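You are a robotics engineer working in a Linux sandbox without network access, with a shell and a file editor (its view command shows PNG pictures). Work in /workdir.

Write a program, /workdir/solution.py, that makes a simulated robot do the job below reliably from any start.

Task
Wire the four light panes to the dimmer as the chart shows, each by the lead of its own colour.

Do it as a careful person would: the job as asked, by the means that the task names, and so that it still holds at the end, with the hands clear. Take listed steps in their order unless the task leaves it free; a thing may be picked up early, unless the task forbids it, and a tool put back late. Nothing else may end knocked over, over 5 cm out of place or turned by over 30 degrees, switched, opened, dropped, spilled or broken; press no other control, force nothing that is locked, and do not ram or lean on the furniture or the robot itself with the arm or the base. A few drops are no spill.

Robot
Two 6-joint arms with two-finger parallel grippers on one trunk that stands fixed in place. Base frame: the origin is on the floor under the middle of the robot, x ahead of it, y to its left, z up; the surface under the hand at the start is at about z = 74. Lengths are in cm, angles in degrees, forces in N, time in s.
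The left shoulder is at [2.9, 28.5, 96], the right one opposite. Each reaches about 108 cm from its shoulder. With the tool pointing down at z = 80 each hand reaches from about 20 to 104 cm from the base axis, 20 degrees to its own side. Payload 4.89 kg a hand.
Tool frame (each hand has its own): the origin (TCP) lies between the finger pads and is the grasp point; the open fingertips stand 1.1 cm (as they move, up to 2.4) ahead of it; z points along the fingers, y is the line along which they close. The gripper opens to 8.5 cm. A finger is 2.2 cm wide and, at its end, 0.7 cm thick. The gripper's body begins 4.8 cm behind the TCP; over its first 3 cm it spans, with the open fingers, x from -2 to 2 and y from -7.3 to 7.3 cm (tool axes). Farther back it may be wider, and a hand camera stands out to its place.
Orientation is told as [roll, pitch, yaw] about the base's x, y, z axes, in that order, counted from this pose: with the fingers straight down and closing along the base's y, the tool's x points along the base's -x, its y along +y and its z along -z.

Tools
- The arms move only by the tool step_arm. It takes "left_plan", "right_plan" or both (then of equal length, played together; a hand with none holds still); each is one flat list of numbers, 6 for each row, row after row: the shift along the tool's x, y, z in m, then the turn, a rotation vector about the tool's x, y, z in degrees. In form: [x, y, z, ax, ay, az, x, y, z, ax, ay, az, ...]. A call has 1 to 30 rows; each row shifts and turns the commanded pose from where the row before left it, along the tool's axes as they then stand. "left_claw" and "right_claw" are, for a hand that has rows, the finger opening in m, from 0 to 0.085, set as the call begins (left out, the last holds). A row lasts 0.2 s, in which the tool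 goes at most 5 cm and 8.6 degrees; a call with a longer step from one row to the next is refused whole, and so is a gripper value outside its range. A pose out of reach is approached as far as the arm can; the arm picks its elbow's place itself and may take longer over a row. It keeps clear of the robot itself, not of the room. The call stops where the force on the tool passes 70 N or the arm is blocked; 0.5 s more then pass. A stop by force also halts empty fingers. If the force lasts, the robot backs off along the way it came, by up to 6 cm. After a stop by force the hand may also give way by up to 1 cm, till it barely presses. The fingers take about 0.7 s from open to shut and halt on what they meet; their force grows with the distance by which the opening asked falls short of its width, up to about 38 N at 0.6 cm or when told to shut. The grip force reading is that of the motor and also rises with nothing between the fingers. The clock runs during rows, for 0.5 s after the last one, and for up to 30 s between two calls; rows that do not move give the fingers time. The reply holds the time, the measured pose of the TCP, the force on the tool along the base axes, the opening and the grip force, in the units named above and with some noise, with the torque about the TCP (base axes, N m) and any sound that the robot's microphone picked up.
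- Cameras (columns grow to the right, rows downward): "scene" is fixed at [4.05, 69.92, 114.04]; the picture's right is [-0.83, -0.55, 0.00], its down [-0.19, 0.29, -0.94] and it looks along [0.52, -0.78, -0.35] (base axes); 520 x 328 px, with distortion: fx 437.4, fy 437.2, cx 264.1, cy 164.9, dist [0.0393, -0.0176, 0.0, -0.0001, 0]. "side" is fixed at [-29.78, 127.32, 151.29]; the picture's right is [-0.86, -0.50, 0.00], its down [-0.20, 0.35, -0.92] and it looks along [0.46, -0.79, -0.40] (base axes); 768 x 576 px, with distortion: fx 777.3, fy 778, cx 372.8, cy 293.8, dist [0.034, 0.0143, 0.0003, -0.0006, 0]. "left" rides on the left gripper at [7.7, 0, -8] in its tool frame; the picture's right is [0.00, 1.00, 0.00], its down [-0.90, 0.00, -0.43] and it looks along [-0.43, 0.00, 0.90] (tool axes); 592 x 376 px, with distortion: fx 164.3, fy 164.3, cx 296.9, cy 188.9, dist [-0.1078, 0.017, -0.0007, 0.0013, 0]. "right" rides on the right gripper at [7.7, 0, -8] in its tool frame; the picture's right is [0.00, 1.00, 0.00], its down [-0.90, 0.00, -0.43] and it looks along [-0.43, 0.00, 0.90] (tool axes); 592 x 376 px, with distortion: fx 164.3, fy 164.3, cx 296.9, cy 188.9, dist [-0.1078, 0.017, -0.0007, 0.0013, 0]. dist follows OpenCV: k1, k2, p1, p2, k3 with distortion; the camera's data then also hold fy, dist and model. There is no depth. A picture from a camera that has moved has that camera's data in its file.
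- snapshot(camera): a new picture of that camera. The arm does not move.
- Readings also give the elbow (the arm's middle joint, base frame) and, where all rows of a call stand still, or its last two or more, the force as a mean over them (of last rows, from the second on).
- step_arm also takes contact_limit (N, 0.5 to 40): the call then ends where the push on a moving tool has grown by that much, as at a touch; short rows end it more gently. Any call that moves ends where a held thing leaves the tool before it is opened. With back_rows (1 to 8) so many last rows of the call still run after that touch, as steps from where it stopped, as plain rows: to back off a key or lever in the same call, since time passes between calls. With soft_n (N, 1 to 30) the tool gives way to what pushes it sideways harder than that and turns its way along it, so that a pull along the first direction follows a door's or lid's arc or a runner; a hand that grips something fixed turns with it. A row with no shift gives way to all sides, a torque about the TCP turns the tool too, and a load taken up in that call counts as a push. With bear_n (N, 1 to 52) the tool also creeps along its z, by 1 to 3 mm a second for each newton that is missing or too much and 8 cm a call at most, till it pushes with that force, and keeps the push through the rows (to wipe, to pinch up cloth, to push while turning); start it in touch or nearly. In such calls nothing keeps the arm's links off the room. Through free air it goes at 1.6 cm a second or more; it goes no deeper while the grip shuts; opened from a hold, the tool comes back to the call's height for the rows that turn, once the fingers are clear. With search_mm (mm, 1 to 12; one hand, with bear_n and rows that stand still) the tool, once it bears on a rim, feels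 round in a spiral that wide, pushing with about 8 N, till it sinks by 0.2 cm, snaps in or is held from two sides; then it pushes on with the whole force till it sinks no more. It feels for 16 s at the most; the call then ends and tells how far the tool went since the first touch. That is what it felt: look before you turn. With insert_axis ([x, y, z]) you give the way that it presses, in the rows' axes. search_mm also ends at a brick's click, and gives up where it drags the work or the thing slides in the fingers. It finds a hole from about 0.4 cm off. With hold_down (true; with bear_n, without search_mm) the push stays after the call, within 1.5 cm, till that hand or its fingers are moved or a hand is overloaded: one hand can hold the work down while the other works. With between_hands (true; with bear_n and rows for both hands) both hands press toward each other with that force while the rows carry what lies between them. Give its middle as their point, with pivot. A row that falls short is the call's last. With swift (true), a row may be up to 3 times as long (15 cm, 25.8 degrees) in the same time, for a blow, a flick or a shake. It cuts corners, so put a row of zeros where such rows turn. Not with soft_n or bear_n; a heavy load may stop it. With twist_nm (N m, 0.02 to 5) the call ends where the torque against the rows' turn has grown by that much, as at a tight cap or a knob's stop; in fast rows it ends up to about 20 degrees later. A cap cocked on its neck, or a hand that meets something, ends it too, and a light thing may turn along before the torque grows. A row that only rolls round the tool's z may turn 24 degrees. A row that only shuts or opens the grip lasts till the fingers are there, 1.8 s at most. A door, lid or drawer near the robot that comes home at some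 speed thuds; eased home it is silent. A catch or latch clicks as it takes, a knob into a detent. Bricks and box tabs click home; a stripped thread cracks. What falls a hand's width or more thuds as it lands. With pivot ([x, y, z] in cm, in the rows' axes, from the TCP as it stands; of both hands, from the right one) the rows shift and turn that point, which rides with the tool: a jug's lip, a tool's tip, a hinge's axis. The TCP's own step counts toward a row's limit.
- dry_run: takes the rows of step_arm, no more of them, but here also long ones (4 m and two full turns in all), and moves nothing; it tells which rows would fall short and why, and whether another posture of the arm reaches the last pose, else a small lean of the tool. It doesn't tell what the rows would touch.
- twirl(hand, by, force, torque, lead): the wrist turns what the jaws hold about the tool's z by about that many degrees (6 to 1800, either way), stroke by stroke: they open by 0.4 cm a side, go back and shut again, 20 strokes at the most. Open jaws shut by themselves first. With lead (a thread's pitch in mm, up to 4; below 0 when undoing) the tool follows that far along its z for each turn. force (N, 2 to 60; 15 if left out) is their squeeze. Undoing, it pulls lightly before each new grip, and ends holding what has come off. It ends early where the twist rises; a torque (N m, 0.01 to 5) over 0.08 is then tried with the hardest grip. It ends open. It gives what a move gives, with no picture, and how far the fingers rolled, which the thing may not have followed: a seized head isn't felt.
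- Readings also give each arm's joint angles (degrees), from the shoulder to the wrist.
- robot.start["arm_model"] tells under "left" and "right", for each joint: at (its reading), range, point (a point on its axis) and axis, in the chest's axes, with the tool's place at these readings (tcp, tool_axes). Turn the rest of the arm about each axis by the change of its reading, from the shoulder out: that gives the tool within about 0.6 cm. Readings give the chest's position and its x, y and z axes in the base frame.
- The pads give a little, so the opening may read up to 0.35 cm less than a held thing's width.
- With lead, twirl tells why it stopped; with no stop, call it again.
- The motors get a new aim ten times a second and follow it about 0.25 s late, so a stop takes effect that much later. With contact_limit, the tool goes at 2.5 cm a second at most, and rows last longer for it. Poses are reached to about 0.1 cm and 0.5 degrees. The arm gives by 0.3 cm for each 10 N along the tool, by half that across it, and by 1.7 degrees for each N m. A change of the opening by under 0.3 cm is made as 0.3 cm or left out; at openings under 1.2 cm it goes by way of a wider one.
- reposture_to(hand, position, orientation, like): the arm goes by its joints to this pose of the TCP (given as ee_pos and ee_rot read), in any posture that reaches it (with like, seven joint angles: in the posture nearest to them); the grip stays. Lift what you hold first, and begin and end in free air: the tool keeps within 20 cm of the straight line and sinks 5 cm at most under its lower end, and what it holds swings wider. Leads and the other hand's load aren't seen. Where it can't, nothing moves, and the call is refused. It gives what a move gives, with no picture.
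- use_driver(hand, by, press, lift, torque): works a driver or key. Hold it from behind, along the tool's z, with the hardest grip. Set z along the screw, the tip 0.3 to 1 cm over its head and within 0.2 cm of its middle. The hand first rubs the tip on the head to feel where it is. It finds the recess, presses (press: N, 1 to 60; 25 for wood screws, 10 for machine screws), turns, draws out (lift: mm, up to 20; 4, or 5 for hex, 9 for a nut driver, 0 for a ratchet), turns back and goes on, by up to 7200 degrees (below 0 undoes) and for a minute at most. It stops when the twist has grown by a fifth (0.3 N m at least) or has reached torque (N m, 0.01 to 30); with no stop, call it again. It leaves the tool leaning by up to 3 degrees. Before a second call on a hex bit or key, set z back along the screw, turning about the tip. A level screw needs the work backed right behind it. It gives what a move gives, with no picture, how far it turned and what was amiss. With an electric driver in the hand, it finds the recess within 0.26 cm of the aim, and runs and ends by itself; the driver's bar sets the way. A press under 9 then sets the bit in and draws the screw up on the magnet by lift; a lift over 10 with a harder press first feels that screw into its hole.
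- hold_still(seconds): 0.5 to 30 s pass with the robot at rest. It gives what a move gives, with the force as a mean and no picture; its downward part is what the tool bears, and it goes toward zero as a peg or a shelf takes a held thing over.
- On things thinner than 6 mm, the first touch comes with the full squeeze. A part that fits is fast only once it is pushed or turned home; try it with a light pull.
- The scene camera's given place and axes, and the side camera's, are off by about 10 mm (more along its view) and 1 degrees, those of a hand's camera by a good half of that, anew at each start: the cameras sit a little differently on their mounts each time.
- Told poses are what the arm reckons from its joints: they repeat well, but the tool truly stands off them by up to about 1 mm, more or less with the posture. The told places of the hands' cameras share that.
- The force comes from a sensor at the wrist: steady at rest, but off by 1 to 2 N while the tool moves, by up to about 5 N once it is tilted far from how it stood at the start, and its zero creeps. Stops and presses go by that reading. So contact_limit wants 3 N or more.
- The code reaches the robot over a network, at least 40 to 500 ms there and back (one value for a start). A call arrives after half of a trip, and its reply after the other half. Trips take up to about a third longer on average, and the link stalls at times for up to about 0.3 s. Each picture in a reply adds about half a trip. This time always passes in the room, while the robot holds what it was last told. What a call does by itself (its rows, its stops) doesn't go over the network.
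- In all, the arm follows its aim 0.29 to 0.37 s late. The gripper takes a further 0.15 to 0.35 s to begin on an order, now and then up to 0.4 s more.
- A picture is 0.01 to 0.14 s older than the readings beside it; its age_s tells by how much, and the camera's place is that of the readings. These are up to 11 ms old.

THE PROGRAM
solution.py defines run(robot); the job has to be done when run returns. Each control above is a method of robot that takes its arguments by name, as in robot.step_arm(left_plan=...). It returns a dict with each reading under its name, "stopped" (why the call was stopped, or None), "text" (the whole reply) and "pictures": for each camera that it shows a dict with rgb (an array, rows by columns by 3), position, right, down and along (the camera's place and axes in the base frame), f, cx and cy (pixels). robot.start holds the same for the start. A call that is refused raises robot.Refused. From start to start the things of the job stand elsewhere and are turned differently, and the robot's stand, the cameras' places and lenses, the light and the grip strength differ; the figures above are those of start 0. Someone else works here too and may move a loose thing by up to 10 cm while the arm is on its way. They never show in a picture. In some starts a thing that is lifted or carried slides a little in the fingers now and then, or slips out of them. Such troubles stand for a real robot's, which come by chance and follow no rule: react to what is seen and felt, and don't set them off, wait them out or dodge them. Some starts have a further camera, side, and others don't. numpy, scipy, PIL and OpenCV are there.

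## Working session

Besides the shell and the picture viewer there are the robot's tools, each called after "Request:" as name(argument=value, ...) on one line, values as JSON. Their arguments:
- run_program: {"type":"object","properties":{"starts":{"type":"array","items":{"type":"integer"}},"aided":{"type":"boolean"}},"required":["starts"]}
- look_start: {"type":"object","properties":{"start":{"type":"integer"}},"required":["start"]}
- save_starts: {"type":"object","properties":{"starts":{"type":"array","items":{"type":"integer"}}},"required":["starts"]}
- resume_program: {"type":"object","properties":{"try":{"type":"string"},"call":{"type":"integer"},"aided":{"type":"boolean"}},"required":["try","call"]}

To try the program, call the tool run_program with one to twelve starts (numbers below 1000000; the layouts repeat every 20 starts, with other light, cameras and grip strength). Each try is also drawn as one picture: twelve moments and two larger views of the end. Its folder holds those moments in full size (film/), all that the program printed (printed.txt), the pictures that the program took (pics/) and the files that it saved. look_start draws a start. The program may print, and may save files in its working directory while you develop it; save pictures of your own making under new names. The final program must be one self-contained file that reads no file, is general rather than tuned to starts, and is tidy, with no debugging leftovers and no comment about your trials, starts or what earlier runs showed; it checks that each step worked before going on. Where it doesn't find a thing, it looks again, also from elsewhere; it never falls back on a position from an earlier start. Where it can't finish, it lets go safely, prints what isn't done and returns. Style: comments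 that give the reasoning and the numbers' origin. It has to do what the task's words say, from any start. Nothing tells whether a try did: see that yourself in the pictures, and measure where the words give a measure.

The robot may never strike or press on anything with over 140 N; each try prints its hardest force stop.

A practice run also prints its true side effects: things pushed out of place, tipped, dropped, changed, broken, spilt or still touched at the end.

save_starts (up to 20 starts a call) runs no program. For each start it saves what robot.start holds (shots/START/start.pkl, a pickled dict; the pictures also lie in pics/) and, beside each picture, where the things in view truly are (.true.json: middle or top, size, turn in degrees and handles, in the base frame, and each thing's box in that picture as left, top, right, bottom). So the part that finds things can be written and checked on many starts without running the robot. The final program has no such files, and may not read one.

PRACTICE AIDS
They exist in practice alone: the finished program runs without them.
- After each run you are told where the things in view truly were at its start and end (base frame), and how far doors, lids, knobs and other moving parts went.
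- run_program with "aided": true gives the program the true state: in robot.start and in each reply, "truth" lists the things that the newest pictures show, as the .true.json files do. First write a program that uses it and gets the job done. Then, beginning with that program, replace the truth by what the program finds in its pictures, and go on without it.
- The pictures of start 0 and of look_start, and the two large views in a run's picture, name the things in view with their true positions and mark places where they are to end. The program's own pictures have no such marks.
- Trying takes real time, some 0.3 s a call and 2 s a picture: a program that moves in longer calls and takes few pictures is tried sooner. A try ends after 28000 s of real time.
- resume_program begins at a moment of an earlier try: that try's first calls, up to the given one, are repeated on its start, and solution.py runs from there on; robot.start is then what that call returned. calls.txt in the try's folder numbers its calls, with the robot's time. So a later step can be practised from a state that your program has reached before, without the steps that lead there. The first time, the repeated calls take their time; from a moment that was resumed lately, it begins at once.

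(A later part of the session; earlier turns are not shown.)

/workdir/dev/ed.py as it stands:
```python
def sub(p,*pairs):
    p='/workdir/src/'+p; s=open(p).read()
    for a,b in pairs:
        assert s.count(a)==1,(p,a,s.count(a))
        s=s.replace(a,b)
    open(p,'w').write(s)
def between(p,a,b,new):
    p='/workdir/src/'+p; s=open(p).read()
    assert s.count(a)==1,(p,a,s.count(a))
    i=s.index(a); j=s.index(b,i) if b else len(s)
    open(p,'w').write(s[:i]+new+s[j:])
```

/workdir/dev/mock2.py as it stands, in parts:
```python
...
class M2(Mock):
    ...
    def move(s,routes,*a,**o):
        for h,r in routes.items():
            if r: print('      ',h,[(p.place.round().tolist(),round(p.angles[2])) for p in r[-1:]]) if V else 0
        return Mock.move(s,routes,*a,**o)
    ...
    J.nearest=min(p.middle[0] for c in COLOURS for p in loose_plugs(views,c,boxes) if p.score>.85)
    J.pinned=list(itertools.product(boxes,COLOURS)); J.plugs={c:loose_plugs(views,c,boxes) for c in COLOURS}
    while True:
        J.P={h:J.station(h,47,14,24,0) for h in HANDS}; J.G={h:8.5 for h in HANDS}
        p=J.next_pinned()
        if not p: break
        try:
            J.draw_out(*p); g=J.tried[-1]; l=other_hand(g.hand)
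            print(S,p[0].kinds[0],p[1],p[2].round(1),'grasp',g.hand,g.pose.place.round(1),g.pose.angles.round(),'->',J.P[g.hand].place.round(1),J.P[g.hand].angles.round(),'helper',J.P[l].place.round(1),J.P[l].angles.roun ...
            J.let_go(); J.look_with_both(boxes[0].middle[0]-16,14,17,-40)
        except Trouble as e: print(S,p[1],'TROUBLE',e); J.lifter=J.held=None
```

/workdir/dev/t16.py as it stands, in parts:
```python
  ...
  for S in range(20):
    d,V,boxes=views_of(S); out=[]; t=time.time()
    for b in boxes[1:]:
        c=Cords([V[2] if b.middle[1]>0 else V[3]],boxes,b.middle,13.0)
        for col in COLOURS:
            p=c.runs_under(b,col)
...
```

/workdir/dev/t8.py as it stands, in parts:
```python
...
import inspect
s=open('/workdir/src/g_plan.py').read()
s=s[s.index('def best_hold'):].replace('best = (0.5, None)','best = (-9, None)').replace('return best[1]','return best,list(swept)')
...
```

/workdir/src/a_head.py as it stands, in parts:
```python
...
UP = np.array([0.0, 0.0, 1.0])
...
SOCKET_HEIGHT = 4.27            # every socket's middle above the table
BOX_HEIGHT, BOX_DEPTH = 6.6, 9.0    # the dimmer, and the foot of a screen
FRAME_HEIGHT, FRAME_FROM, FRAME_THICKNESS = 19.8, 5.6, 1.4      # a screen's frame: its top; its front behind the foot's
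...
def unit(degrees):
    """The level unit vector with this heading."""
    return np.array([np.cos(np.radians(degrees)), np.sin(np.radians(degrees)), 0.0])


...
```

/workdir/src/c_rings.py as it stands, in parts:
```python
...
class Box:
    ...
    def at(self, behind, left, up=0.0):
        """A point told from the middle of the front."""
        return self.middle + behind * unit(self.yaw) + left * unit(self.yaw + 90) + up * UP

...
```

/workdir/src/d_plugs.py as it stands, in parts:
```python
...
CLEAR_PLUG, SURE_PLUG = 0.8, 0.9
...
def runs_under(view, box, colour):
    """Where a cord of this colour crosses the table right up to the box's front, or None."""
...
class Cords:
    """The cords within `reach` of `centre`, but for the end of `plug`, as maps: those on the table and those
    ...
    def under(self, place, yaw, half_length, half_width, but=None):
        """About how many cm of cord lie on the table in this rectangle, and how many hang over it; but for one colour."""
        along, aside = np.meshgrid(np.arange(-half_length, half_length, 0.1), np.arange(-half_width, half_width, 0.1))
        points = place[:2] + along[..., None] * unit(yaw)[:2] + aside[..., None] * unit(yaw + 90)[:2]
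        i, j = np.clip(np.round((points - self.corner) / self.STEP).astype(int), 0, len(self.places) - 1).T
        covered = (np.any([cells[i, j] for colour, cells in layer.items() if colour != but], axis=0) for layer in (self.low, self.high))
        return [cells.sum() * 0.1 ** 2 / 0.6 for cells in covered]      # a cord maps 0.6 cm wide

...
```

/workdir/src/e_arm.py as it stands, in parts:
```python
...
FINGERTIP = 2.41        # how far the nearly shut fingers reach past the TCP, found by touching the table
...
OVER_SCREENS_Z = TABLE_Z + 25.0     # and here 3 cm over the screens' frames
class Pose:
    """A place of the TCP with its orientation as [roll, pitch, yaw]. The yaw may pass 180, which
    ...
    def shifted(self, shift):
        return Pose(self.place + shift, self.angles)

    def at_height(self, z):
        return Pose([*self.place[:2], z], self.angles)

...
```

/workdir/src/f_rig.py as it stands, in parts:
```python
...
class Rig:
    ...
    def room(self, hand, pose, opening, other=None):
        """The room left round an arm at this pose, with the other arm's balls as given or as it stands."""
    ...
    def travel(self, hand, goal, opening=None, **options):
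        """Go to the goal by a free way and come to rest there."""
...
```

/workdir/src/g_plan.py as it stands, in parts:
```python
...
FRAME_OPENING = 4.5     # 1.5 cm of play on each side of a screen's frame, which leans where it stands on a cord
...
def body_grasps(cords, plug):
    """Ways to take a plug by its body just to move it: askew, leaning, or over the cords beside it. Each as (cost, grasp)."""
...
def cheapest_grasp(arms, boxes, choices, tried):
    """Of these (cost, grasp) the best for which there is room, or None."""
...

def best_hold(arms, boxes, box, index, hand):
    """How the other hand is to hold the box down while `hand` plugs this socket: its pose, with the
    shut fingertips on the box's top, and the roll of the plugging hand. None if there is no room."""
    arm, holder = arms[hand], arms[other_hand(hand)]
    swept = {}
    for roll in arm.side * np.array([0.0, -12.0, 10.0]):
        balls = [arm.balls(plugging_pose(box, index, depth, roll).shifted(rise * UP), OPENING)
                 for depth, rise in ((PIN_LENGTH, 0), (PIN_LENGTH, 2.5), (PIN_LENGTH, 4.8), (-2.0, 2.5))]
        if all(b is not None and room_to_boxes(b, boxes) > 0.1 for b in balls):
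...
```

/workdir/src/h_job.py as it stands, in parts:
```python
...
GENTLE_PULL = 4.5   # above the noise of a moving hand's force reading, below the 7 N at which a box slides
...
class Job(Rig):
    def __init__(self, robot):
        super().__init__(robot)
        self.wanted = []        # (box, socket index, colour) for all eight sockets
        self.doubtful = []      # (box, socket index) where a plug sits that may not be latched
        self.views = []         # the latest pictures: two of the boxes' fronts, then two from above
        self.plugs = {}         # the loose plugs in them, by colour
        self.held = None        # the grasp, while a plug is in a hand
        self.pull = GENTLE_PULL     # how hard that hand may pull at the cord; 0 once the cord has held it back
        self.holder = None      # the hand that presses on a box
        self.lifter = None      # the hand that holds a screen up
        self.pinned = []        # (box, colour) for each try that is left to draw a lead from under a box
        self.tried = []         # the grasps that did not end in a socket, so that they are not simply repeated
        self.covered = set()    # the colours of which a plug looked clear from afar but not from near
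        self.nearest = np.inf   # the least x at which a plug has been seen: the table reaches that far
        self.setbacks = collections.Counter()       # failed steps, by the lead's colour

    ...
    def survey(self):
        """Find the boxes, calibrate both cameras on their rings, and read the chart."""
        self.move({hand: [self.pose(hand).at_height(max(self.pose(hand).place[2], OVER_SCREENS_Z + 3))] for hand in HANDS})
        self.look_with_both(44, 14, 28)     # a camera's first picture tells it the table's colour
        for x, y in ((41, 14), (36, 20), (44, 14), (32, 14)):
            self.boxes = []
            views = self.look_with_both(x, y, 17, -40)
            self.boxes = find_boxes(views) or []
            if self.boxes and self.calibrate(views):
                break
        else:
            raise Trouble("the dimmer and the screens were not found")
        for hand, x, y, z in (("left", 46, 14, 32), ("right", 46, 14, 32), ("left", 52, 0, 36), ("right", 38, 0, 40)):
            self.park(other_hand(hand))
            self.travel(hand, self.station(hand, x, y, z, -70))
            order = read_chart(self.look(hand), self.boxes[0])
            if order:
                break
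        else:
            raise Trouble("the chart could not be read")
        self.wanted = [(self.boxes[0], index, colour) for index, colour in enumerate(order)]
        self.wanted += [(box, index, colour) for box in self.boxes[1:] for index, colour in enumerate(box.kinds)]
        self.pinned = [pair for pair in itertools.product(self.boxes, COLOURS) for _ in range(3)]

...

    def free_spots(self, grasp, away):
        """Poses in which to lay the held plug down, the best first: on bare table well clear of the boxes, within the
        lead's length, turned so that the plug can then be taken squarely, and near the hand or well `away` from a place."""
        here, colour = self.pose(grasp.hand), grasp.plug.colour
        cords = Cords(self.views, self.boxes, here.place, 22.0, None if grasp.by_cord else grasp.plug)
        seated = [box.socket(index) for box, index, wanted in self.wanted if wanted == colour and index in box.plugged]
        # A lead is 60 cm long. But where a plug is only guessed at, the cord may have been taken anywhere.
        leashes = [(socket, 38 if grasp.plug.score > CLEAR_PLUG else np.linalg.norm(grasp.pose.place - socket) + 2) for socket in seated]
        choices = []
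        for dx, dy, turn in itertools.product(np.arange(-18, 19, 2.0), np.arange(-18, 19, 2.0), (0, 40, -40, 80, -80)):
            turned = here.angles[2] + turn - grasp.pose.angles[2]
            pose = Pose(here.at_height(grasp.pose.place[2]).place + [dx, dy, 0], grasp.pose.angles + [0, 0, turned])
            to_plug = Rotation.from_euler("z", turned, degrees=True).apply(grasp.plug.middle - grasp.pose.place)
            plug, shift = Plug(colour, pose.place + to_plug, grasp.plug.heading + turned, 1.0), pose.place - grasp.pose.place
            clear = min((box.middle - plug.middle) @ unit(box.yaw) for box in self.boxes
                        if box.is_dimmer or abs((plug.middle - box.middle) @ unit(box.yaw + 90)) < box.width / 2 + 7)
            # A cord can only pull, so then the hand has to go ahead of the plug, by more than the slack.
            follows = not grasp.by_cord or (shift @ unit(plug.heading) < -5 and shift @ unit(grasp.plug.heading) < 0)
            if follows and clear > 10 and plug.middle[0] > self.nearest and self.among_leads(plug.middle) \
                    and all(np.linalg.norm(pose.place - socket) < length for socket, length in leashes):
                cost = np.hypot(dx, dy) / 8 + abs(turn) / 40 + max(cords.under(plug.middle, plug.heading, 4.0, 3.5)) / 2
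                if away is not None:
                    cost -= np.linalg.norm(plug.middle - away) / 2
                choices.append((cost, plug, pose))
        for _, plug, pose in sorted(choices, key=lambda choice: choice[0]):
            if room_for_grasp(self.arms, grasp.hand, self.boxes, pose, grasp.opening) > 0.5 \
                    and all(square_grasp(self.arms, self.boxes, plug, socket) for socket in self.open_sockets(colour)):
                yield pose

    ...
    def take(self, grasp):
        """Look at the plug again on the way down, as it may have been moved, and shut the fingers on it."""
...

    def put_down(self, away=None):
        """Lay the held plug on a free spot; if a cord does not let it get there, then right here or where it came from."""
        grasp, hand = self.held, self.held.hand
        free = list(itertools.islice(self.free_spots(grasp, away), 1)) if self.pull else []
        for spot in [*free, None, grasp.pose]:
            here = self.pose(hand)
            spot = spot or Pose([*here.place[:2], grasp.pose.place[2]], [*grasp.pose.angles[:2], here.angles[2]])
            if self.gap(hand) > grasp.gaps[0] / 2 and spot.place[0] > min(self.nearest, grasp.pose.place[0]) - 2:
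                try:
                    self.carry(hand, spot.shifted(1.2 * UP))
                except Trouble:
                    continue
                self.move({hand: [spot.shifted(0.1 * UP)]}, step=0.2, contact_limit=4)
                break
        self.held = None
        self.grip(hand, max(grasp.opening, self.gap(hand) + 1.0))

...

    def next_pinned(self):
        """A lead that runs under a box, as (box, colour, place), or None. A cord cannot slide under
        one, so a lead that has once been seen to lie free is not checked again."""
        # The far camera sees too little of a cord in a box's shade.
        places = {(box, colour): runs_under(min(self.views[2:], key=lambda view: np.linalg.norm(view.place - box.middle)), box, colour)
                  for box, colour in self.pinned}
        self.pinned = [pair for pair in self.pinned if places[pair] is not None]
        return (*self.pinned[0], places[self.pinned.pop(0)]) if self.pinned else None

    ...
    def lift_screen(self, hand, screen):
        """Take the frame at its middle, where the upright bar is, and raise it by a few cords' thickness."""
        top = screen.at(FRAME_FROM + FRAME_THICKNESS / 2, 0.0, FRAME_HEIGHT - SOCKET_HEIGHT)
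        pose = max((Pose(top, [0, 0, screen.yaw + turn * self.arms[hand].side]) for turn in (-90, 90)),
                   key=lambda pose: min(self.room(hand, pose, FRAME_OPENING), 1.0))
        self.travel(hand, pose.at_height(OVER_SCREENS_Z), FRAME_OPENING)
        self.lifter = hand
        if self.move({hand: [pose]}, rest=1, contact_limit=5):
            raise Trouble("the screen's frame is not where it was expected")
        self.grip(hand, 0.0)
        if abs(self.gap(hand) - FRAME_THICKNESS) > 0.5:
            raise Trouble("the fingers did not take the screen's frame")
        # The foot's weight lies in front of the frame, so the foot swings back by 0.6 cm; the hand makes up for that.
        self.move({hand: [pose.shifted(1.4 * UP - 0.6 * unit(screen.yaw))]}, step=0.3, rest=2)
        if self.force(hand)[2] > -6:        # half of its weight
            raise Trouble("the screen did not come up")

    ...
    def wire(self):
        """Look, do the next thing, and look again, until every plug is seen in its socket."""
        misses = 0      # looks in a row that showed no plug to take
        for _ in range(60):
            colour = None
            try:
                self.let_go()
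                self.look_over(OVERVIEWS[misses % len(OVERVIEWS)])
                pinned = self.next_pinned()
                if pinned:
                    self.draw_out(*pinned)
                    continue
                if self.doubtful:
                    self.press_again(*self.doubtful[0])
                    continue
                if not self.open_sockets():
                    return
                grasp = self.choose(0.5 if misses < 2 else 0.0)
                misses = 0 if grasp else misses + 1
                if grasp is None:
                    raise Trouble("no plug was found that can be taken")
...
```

View /tmp/a.png

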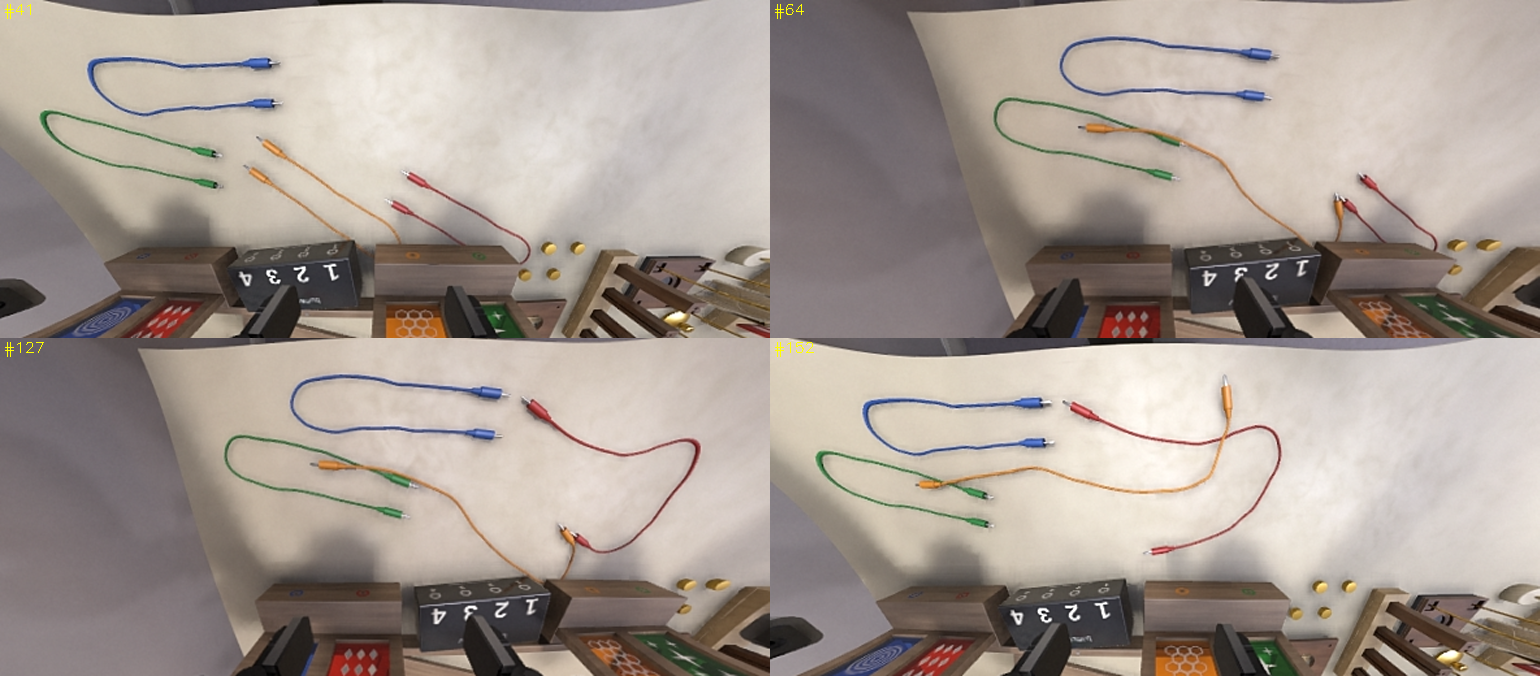

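```bash
cd /workdir; cat > /tmp/e.py <<'EOF'
from ed import *
sub('g_plan.py',('''def best_hold(''','''def helping_poses(box, place):
    """Where a hand can keep a box from being dragged by the cord that runs under it at this place. It takes a screen by
    the frame's middle, where the upright bar is. The dimmer is too deep for that: the fingertips go before its top edge."""
    if box.is_dimmer:
        left = np.clip((place - box.middle) @ unit(box.yaw + 90), 2 - box.width / 2, box.width / 2 - 2)
        tcp, turns = box.at(-2.0, left, BOX_HEIGHT - SOCKET_HEIGHT - 1.3 + FINGERTIP), (0, 90, -90, 45, -45)
    else:
        tcp, turns = box.at(FRAME_FROM + FRAME_THICKNESS / 2, 0.0, FRAME_HEIGHT - SOCKET_HEIGHT), (-90, 90)
    return sorted((Pose(tcp, [0, 0, box.yaw + turn]) for turn in turns), key=lambda pose: abs(pose.angles[2]))


def best_hold('''))
between('h_job.py','    def next_pinned','        self.travel(hand, pose.at_height(OVER_SCREENS_Z), FRAME_OPENING)','''    def free_a_lead(self):
        """Draw a lead from under a box, and tell whether there was one. A cord cannot
        slide under a box, so what has been seen to lie free is not checked again."""
        while self.unchecked:
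            box, colour = self.unchecked.pop(0)
            # The far camera sees too little of a cord in a box's shade.
            place = runs_under(min(self.views[2:], key=lambda view: np.linalg.norm(view.place - box.middle)), box, colour)
            if place is not None and self.draw_out(box, colour, place):
                return True
        return False

    def draw_out(self, box, colour, place):
        """A box that stands on a cord would be dragged along, so one hand sees to the box
        while the other draws the lead out. Tells whether there was room for both."""
        helper = "left" if place[1] > self.boxes[0].middle[1] else "right"

        def help_for(grasp):
            balls = None if grasp.hand == helper else self.arms[grasp.hand].balls(grasp.pose, grasp.opening)
            poses = [] if balls is None else helping_poses(box, place)
            return next((pose for pose in poses if self.room(helper, pose, 0.0 if box.is_dimmer else FRAME_OPENING, balls) > 0.4), None)

        # The plug nearer to that place is on the strand that runs farther under the box.
        choices = [(cost + np.linalg.norm(plug.middle - place) / 5, grasp) for plug in self.plugs[colour] if plug.score > CLEAR_PLUG
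                   for cost, grasp in body_grasps(Cords(self.views, self.boxes, plug.middle, 7.0, plug), plug) if help_for(grasp)]
        grasp = cheapest_grasp(self.arms, self.boxes, choices, self.tried)
        if grasp is None:
            return False
        self.take(grasp)
        self.pull = 0.0     # should the helper fail, the plug stays here
        start, pose = grasp.plug.middle, help_for(grasp)
        if box.is_dimmer:
            self.travel(helper, pose, 0.0, contact_limit=8)
            self.move({helper: [pose.shifted(1.3 * unit(box.yaw))]}, step=0.3, contact_limit=5)
            self.pull = 12.0    # twice the friction under half of its weight
            self.put_down(start - 12 * unit(box.yaw))       # straight away from the fingertips
        else:
            self.lift_screen(helper, box, pose)
            self.pull = GENTLE_PULL
            self.put_down(start + 25 * (start - place) / np.linalg.norm(start - place))
        return True

    def lift_screen(self, hand, screen, pose):
        """Take a screen by its frame and raise it by a few cords' thickness."""
''')
sub('h_job.py',
('''        self.pinned = []        # (box, colour) for each try that is left to draw a lead from under a box
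''','''        self.unchecked = []     # (box, colour) for each try that is left to draw a lead from under a box
'''),
('self.pinned = [pair for pair in itertools','self.unchecked = [pair for pair in itertools'),
('so the foot swings back by 0.6 cm;','so the foot swings back by some 0.35 cm;'),('1.4 * UP - 0.6 * unit','1.4 * UP - 0.35 * unit'),
('''                pinned = self.next_pinned()
                if pinned:
                    self.draw_out(*pinned)
                    continue
''','''                if self.free_a_lead():
                    continue
'''),
('def free_spots(self, grasp, away):','def free_spots(self, grasp, aim):'),
('''and near the hand or well `away` from a place."""''','''and near the `aim` or else near the hand."""'''),
('''                cost = np.hypot(dx, dy) / 8 + abs(turn) / 40 + max(cords.under(plug.middle, plug.heading, 4.0, 3.5)) / 2
                if away is not None:
                    cost -= np.linalg.norm(plug.middle - away) / 2
                choices.append((cost, plug, pose))
''','''                cost = np.hypot(dx, dy) / 8 if aim is None else np.linalg.norm(plug.middle - aim) / 2
                choices.append((cost + abs(turn) / 40 + max(cords.under(plug.middle, plug.heading, 4.0, 3.5)) / 2, plug, pose))
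'''),
('def put_down(self, away=None):','def put_down(self, aim=None):'),('self.free_spots(grasp, away)','self.free_spots(grasp, aim)'))
EOF
PYTHONPATH=dev python /tmp/e.py; dev/mk.sh dev/dbg.py; cd dev; python - <<'EOF'
s=open('mock2.py').read()
s=s.replace("J.pinned=","J.unchecked=").replace("""        p=J.next_pinned()
        if not p: break
        try:
            J.draw_out(*p); g""","""        t=time.time()
        try:
            if not J.free_a_lead(): break
            print(round(time.time()-t,1),end='s '); g""").replace("p[0].kinds[0],p[1],p[2].round(1),","g.plug.colour,").replace("print(S,p[1],","print(S,")
open('mock2.py','w').write(s)
EOF
python mock2.py 5 7 8 10 12 14 16 19
```

```text
2.6s 5 red grasp right [49.2  7.7 76.5] [ 0.  0. 87.] -> [ 35.2 -10.3  76.6] [ 0.  0. 87.] helper [57.3 25.5 95.3] [  0.   0. -68.] room 8.6 nearest 25.8
2.6s 7 red grasp right [46.7  5.4 76.5] [ 0.  0. 75.] -> [ 28.7 -12.6  76.6] [ 0.  0. 75.] helper [58.3 23.1 95.4] [  0.   0. -79.] room 10.0 nearest 27.9
2.5s 8 amber grasp right [41.3 -0.6 76.5] [ 0.  0. 58.] -> [27.3 -8.6 76.6] [ 0.  0. 58.] helper [57.9 24.6 95.3] [  0.   0. -76.] room 18.9 nearest 27.2
2.6s 10 green grasp left [ 43.8 -10.2  76.5] [  0.   0. -80.] -> [35.8  7.8 76.6] [  0.   0. -80.] helper [ 57.5 -26.8  95.3] [ 0.  0. 64.] room 10.0 nearest 25.6
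2.5s 12 green grasp left [43.5 -3.7 76.5] [  0.   0. -64.] -> [37.5 14.3 76.6] [  0.   0. -64.] helper [ 58.2 -24.4  95.2] [ 0.  0. 79.] room 14.2 nearest 27.9
2.5s 14 green grasp left [47.4 -9.9 76.5] [  0.   0. -66.] -> [33.4  8.1 76.6] [  0.   0. -66.] helper [ 61.6 -23.1  95.3] [  0.   0. -86.] room 6.3 nearest 32.8
2.9s 16 red grasp right [49.  -0.1 76.5] [  0.   0. -82.] -> [49.  -0.1 76.5] [  0.   0. -82.] helper [57.7  8.6 81.7] [0. 0. 3.] room 0.8 nearest 33.4
2.5s 16 red grasp right [49.6  1.9 76.5] [ 0.  0. 74.] -> [ 43.6 -16.1  76.6] [ 0.  0. 74.] helper [66.4 24.  95.2] [  0.   0. -86.] room 16.4 nearest 33.4
2.7s 19 amber grasp right [42.8 -9.7 76.5] [ 0.  0. 52.] -> [30.8 -1.7 76.6] [ 0.  0. 52.] helper [52.9  2.1 81.7] [0. 0. 6.] room 1.9 nearest 28.5
2.6s 19 red grasp right [47.5 10.6 76.5] [ 0.  0. 62.] -> [35.5 -3.4 76.6] [ 0.  0. 62.] helper [60.2 18.3 95.3] [ 0.  0. 89.] room 3.8 nearest 28.5
2.6s 19 amber grasp right [39.  -6.8 76.5] [ 0.  0. 52.] -> [ 33.  -22.8  76.6] [ 0.  0. 12.] helper [60.2 18.3 95.3] [ 0.  0. 89.] room 18.6 nearest 28.5
```

```bash
cd /workdir; ls; wc -l src/*.py; cat dev/mk.sh; cat dev/dbg.py
```

```text
__pycache__
dev
pics
runs
shots
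solution.py
src
src_v1
src_v2
src_v3
start0
survey
   46 src/a_head.py
   84 src/b_view.py
  167 src/c_rings.py
  216 src/d_plugs.py
  131 src/e_arm.py
  116 src/f_rig.py
  165 src/g_plan.py
  547 src/h_job.py
 1472 total
#!/bin/bash
# mk.sh [extra files]: builds solution.py from src, with dev files appended
cd /workdir; cat src/[a-x]_*.py "$@" > solution.py; python -m py_compile solution.py

# ======== dev overlay (never part of the final program)
import time as _time, pickle as _pickle
_f=lambda a,n=2:'['+','.join(f'{v:.{n}f}' for v in np.ravel(a))+']'
_LOG=open('log.txt','w')
def log(*a): print(*a,file=_LOG,flush=True)
class _Spy:
    def __init__(s,r): s.r=r; s.start=r.start; s.Refused=r.Refused; s.n=0; s.truth=[]; s.truths={}; s.snaps=[]; s.t0=_time.time()
    def snapshot(s,**k):
        x=s.r.snapshot(**k); s.n+=1; s.truth=x.get('truth',[]); s.truths[s.n]=s.truth; s.snaps.append(s.n); log(f'  #{s.n} snap',k['camera']); return x
    def step_arm(s,**k):
        x=s.r.step_arm(**k); s.n+=1
        hs=[h for h in HANDS if h+'_plan' in k]; hold=[f"{h[0]}F{_f(x[h+'_contact_force'],0)}" for h in HANDS if h not in hs and x[h+'_contact_force'][2]>15]
        o={a.replace('contact_limit','cl'):(np.round(b,3).tolist() if not isinstance(b,bool) else b) for a,b in k.items() if 'plan' not in a}
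        extra=[l for l in x['text'].splitlines() if l.startswith('heard') or ':' not in l]
        log(f"  #{s.n} t{x['t']:.0f}/{_time.time()-s.t0:.0f}",*[f"{h[0].upper()} {len(k[h+'_plan'])//6}r {_f(x[h+'_ee_pos'])} {_f(x[h+'_ee_rot'],1)} F{_f(x[h+'_contact_force'],1)} g{x[h+'_finger_gap']}" for h in hs],o or '',('STOP '+x['stopped'].replace('stopped in row','row').replace('the force on the tool changed by as much as was asked','limit').split(';')[0][:90]) if x['stopped'] else '',*extra,*hold)
        return x
    def __getattr__(s,a): return getattr(s.r,a)
def _d(x):
    if isinstance(x,Grasp): return f"Grasp({x.hand} {x.plug.colour} {_f(x.plug.middle[:2])} h{x.plug.heading:.0f} s{x.plug.score:.2f} to={(x.socket[0].kinds[0],x.socket[1]) if x.socket else None} {_f(x.pose.place)} {_f(x.pose.angles,0)} o{x.opening:.1f}{' CORD' if x.by_cord else ''})"
    if isinstance(x,Box): return f"Box({x.kinds[0]} {_f(x.middle)} {x.yaw:.1f} {list(x.plugged)})"
    if isinstance(x,Pose): return f"{_f(x.place)}{_f(x.angles,0)}"
    if isinstance(x,(tuple,list)): return '('+' '.join(map(_d,x))+')'
    if isinstance(x,View): return 'V'
    if isinstance(x,np.ndarray): return _f(x,1)
    if isinstance(x,Plug): return f'Plug({x.colour} {_f(x.middle)} h{x.heading:.0f} s{x.score:.2f})'
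    if isinstance(x,float): return f'{x:.2f}'
    return str(x)
_LOOKS=[]
def _trace(name):
    f=getattr(Job,name,None)
    if f is None: return
    def g(self,*a,**k):
        if name not in ('follow_box','pairings','aim','choose','carry','grasp_for'): log('>',name,_d(a))
        try: r=f(self,*a,**k)
        except Trouble as e:
            log('! TROUBLE in',name,':',e)
            if not getattr(e,'told',0): e.told=1; print(f'#{self.robot.n} {name}: {e}'.replace('stopped in row','row').replace('the force on the tool changed by as much as was asked','limit').split(';')[0][:100])
            raise
        if name=='pairings':
            r=list(r)
            if r: log('<',name,_d([(p,s[0].kinds[0],s[1]) for p,s in r]))
        elif name=='look_over':
            _LOOKS.append(([(len(self.robot.snaps)-4+k,self.robot.snaps[k-4],v.camera.mount.copy(),v.camera.white) for k,v in enumerate(self.views)],[(b.kinds,b.middle.copy(),b.yaw,dict(b.plugged)) for b in self.boxes],[(t['name'],t.get('centre')) for n in self.robot.snaps[-4:] for t in self.robot.truths[n]]))
            _pickle.dump(_LOOKS,open('looks.pkl','wb'))
            if self.doubtful: print('#',self.robot.n,'doubtful',_d(self.doubtful))
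        elif r is not None or name=='choose': log('<',name,_d(r),_d(a[0]) if name in('follow_box','grasp_for') else '')
        return r
    setattr(Job,name,g)
for _n in 'calibrate follow_box choose take hold_box find_hole push_home press_again plug_in put_down aim pairings carry look_over grasp_for draw_out brace lift_screen release_screen'.split(): _trace(_n)
_run=run
def run(robot):
    spy=_Spy(robot)
    _run(spy)
    print('calls',spy.n,'real',round(_time.time()-spy.t0))
```

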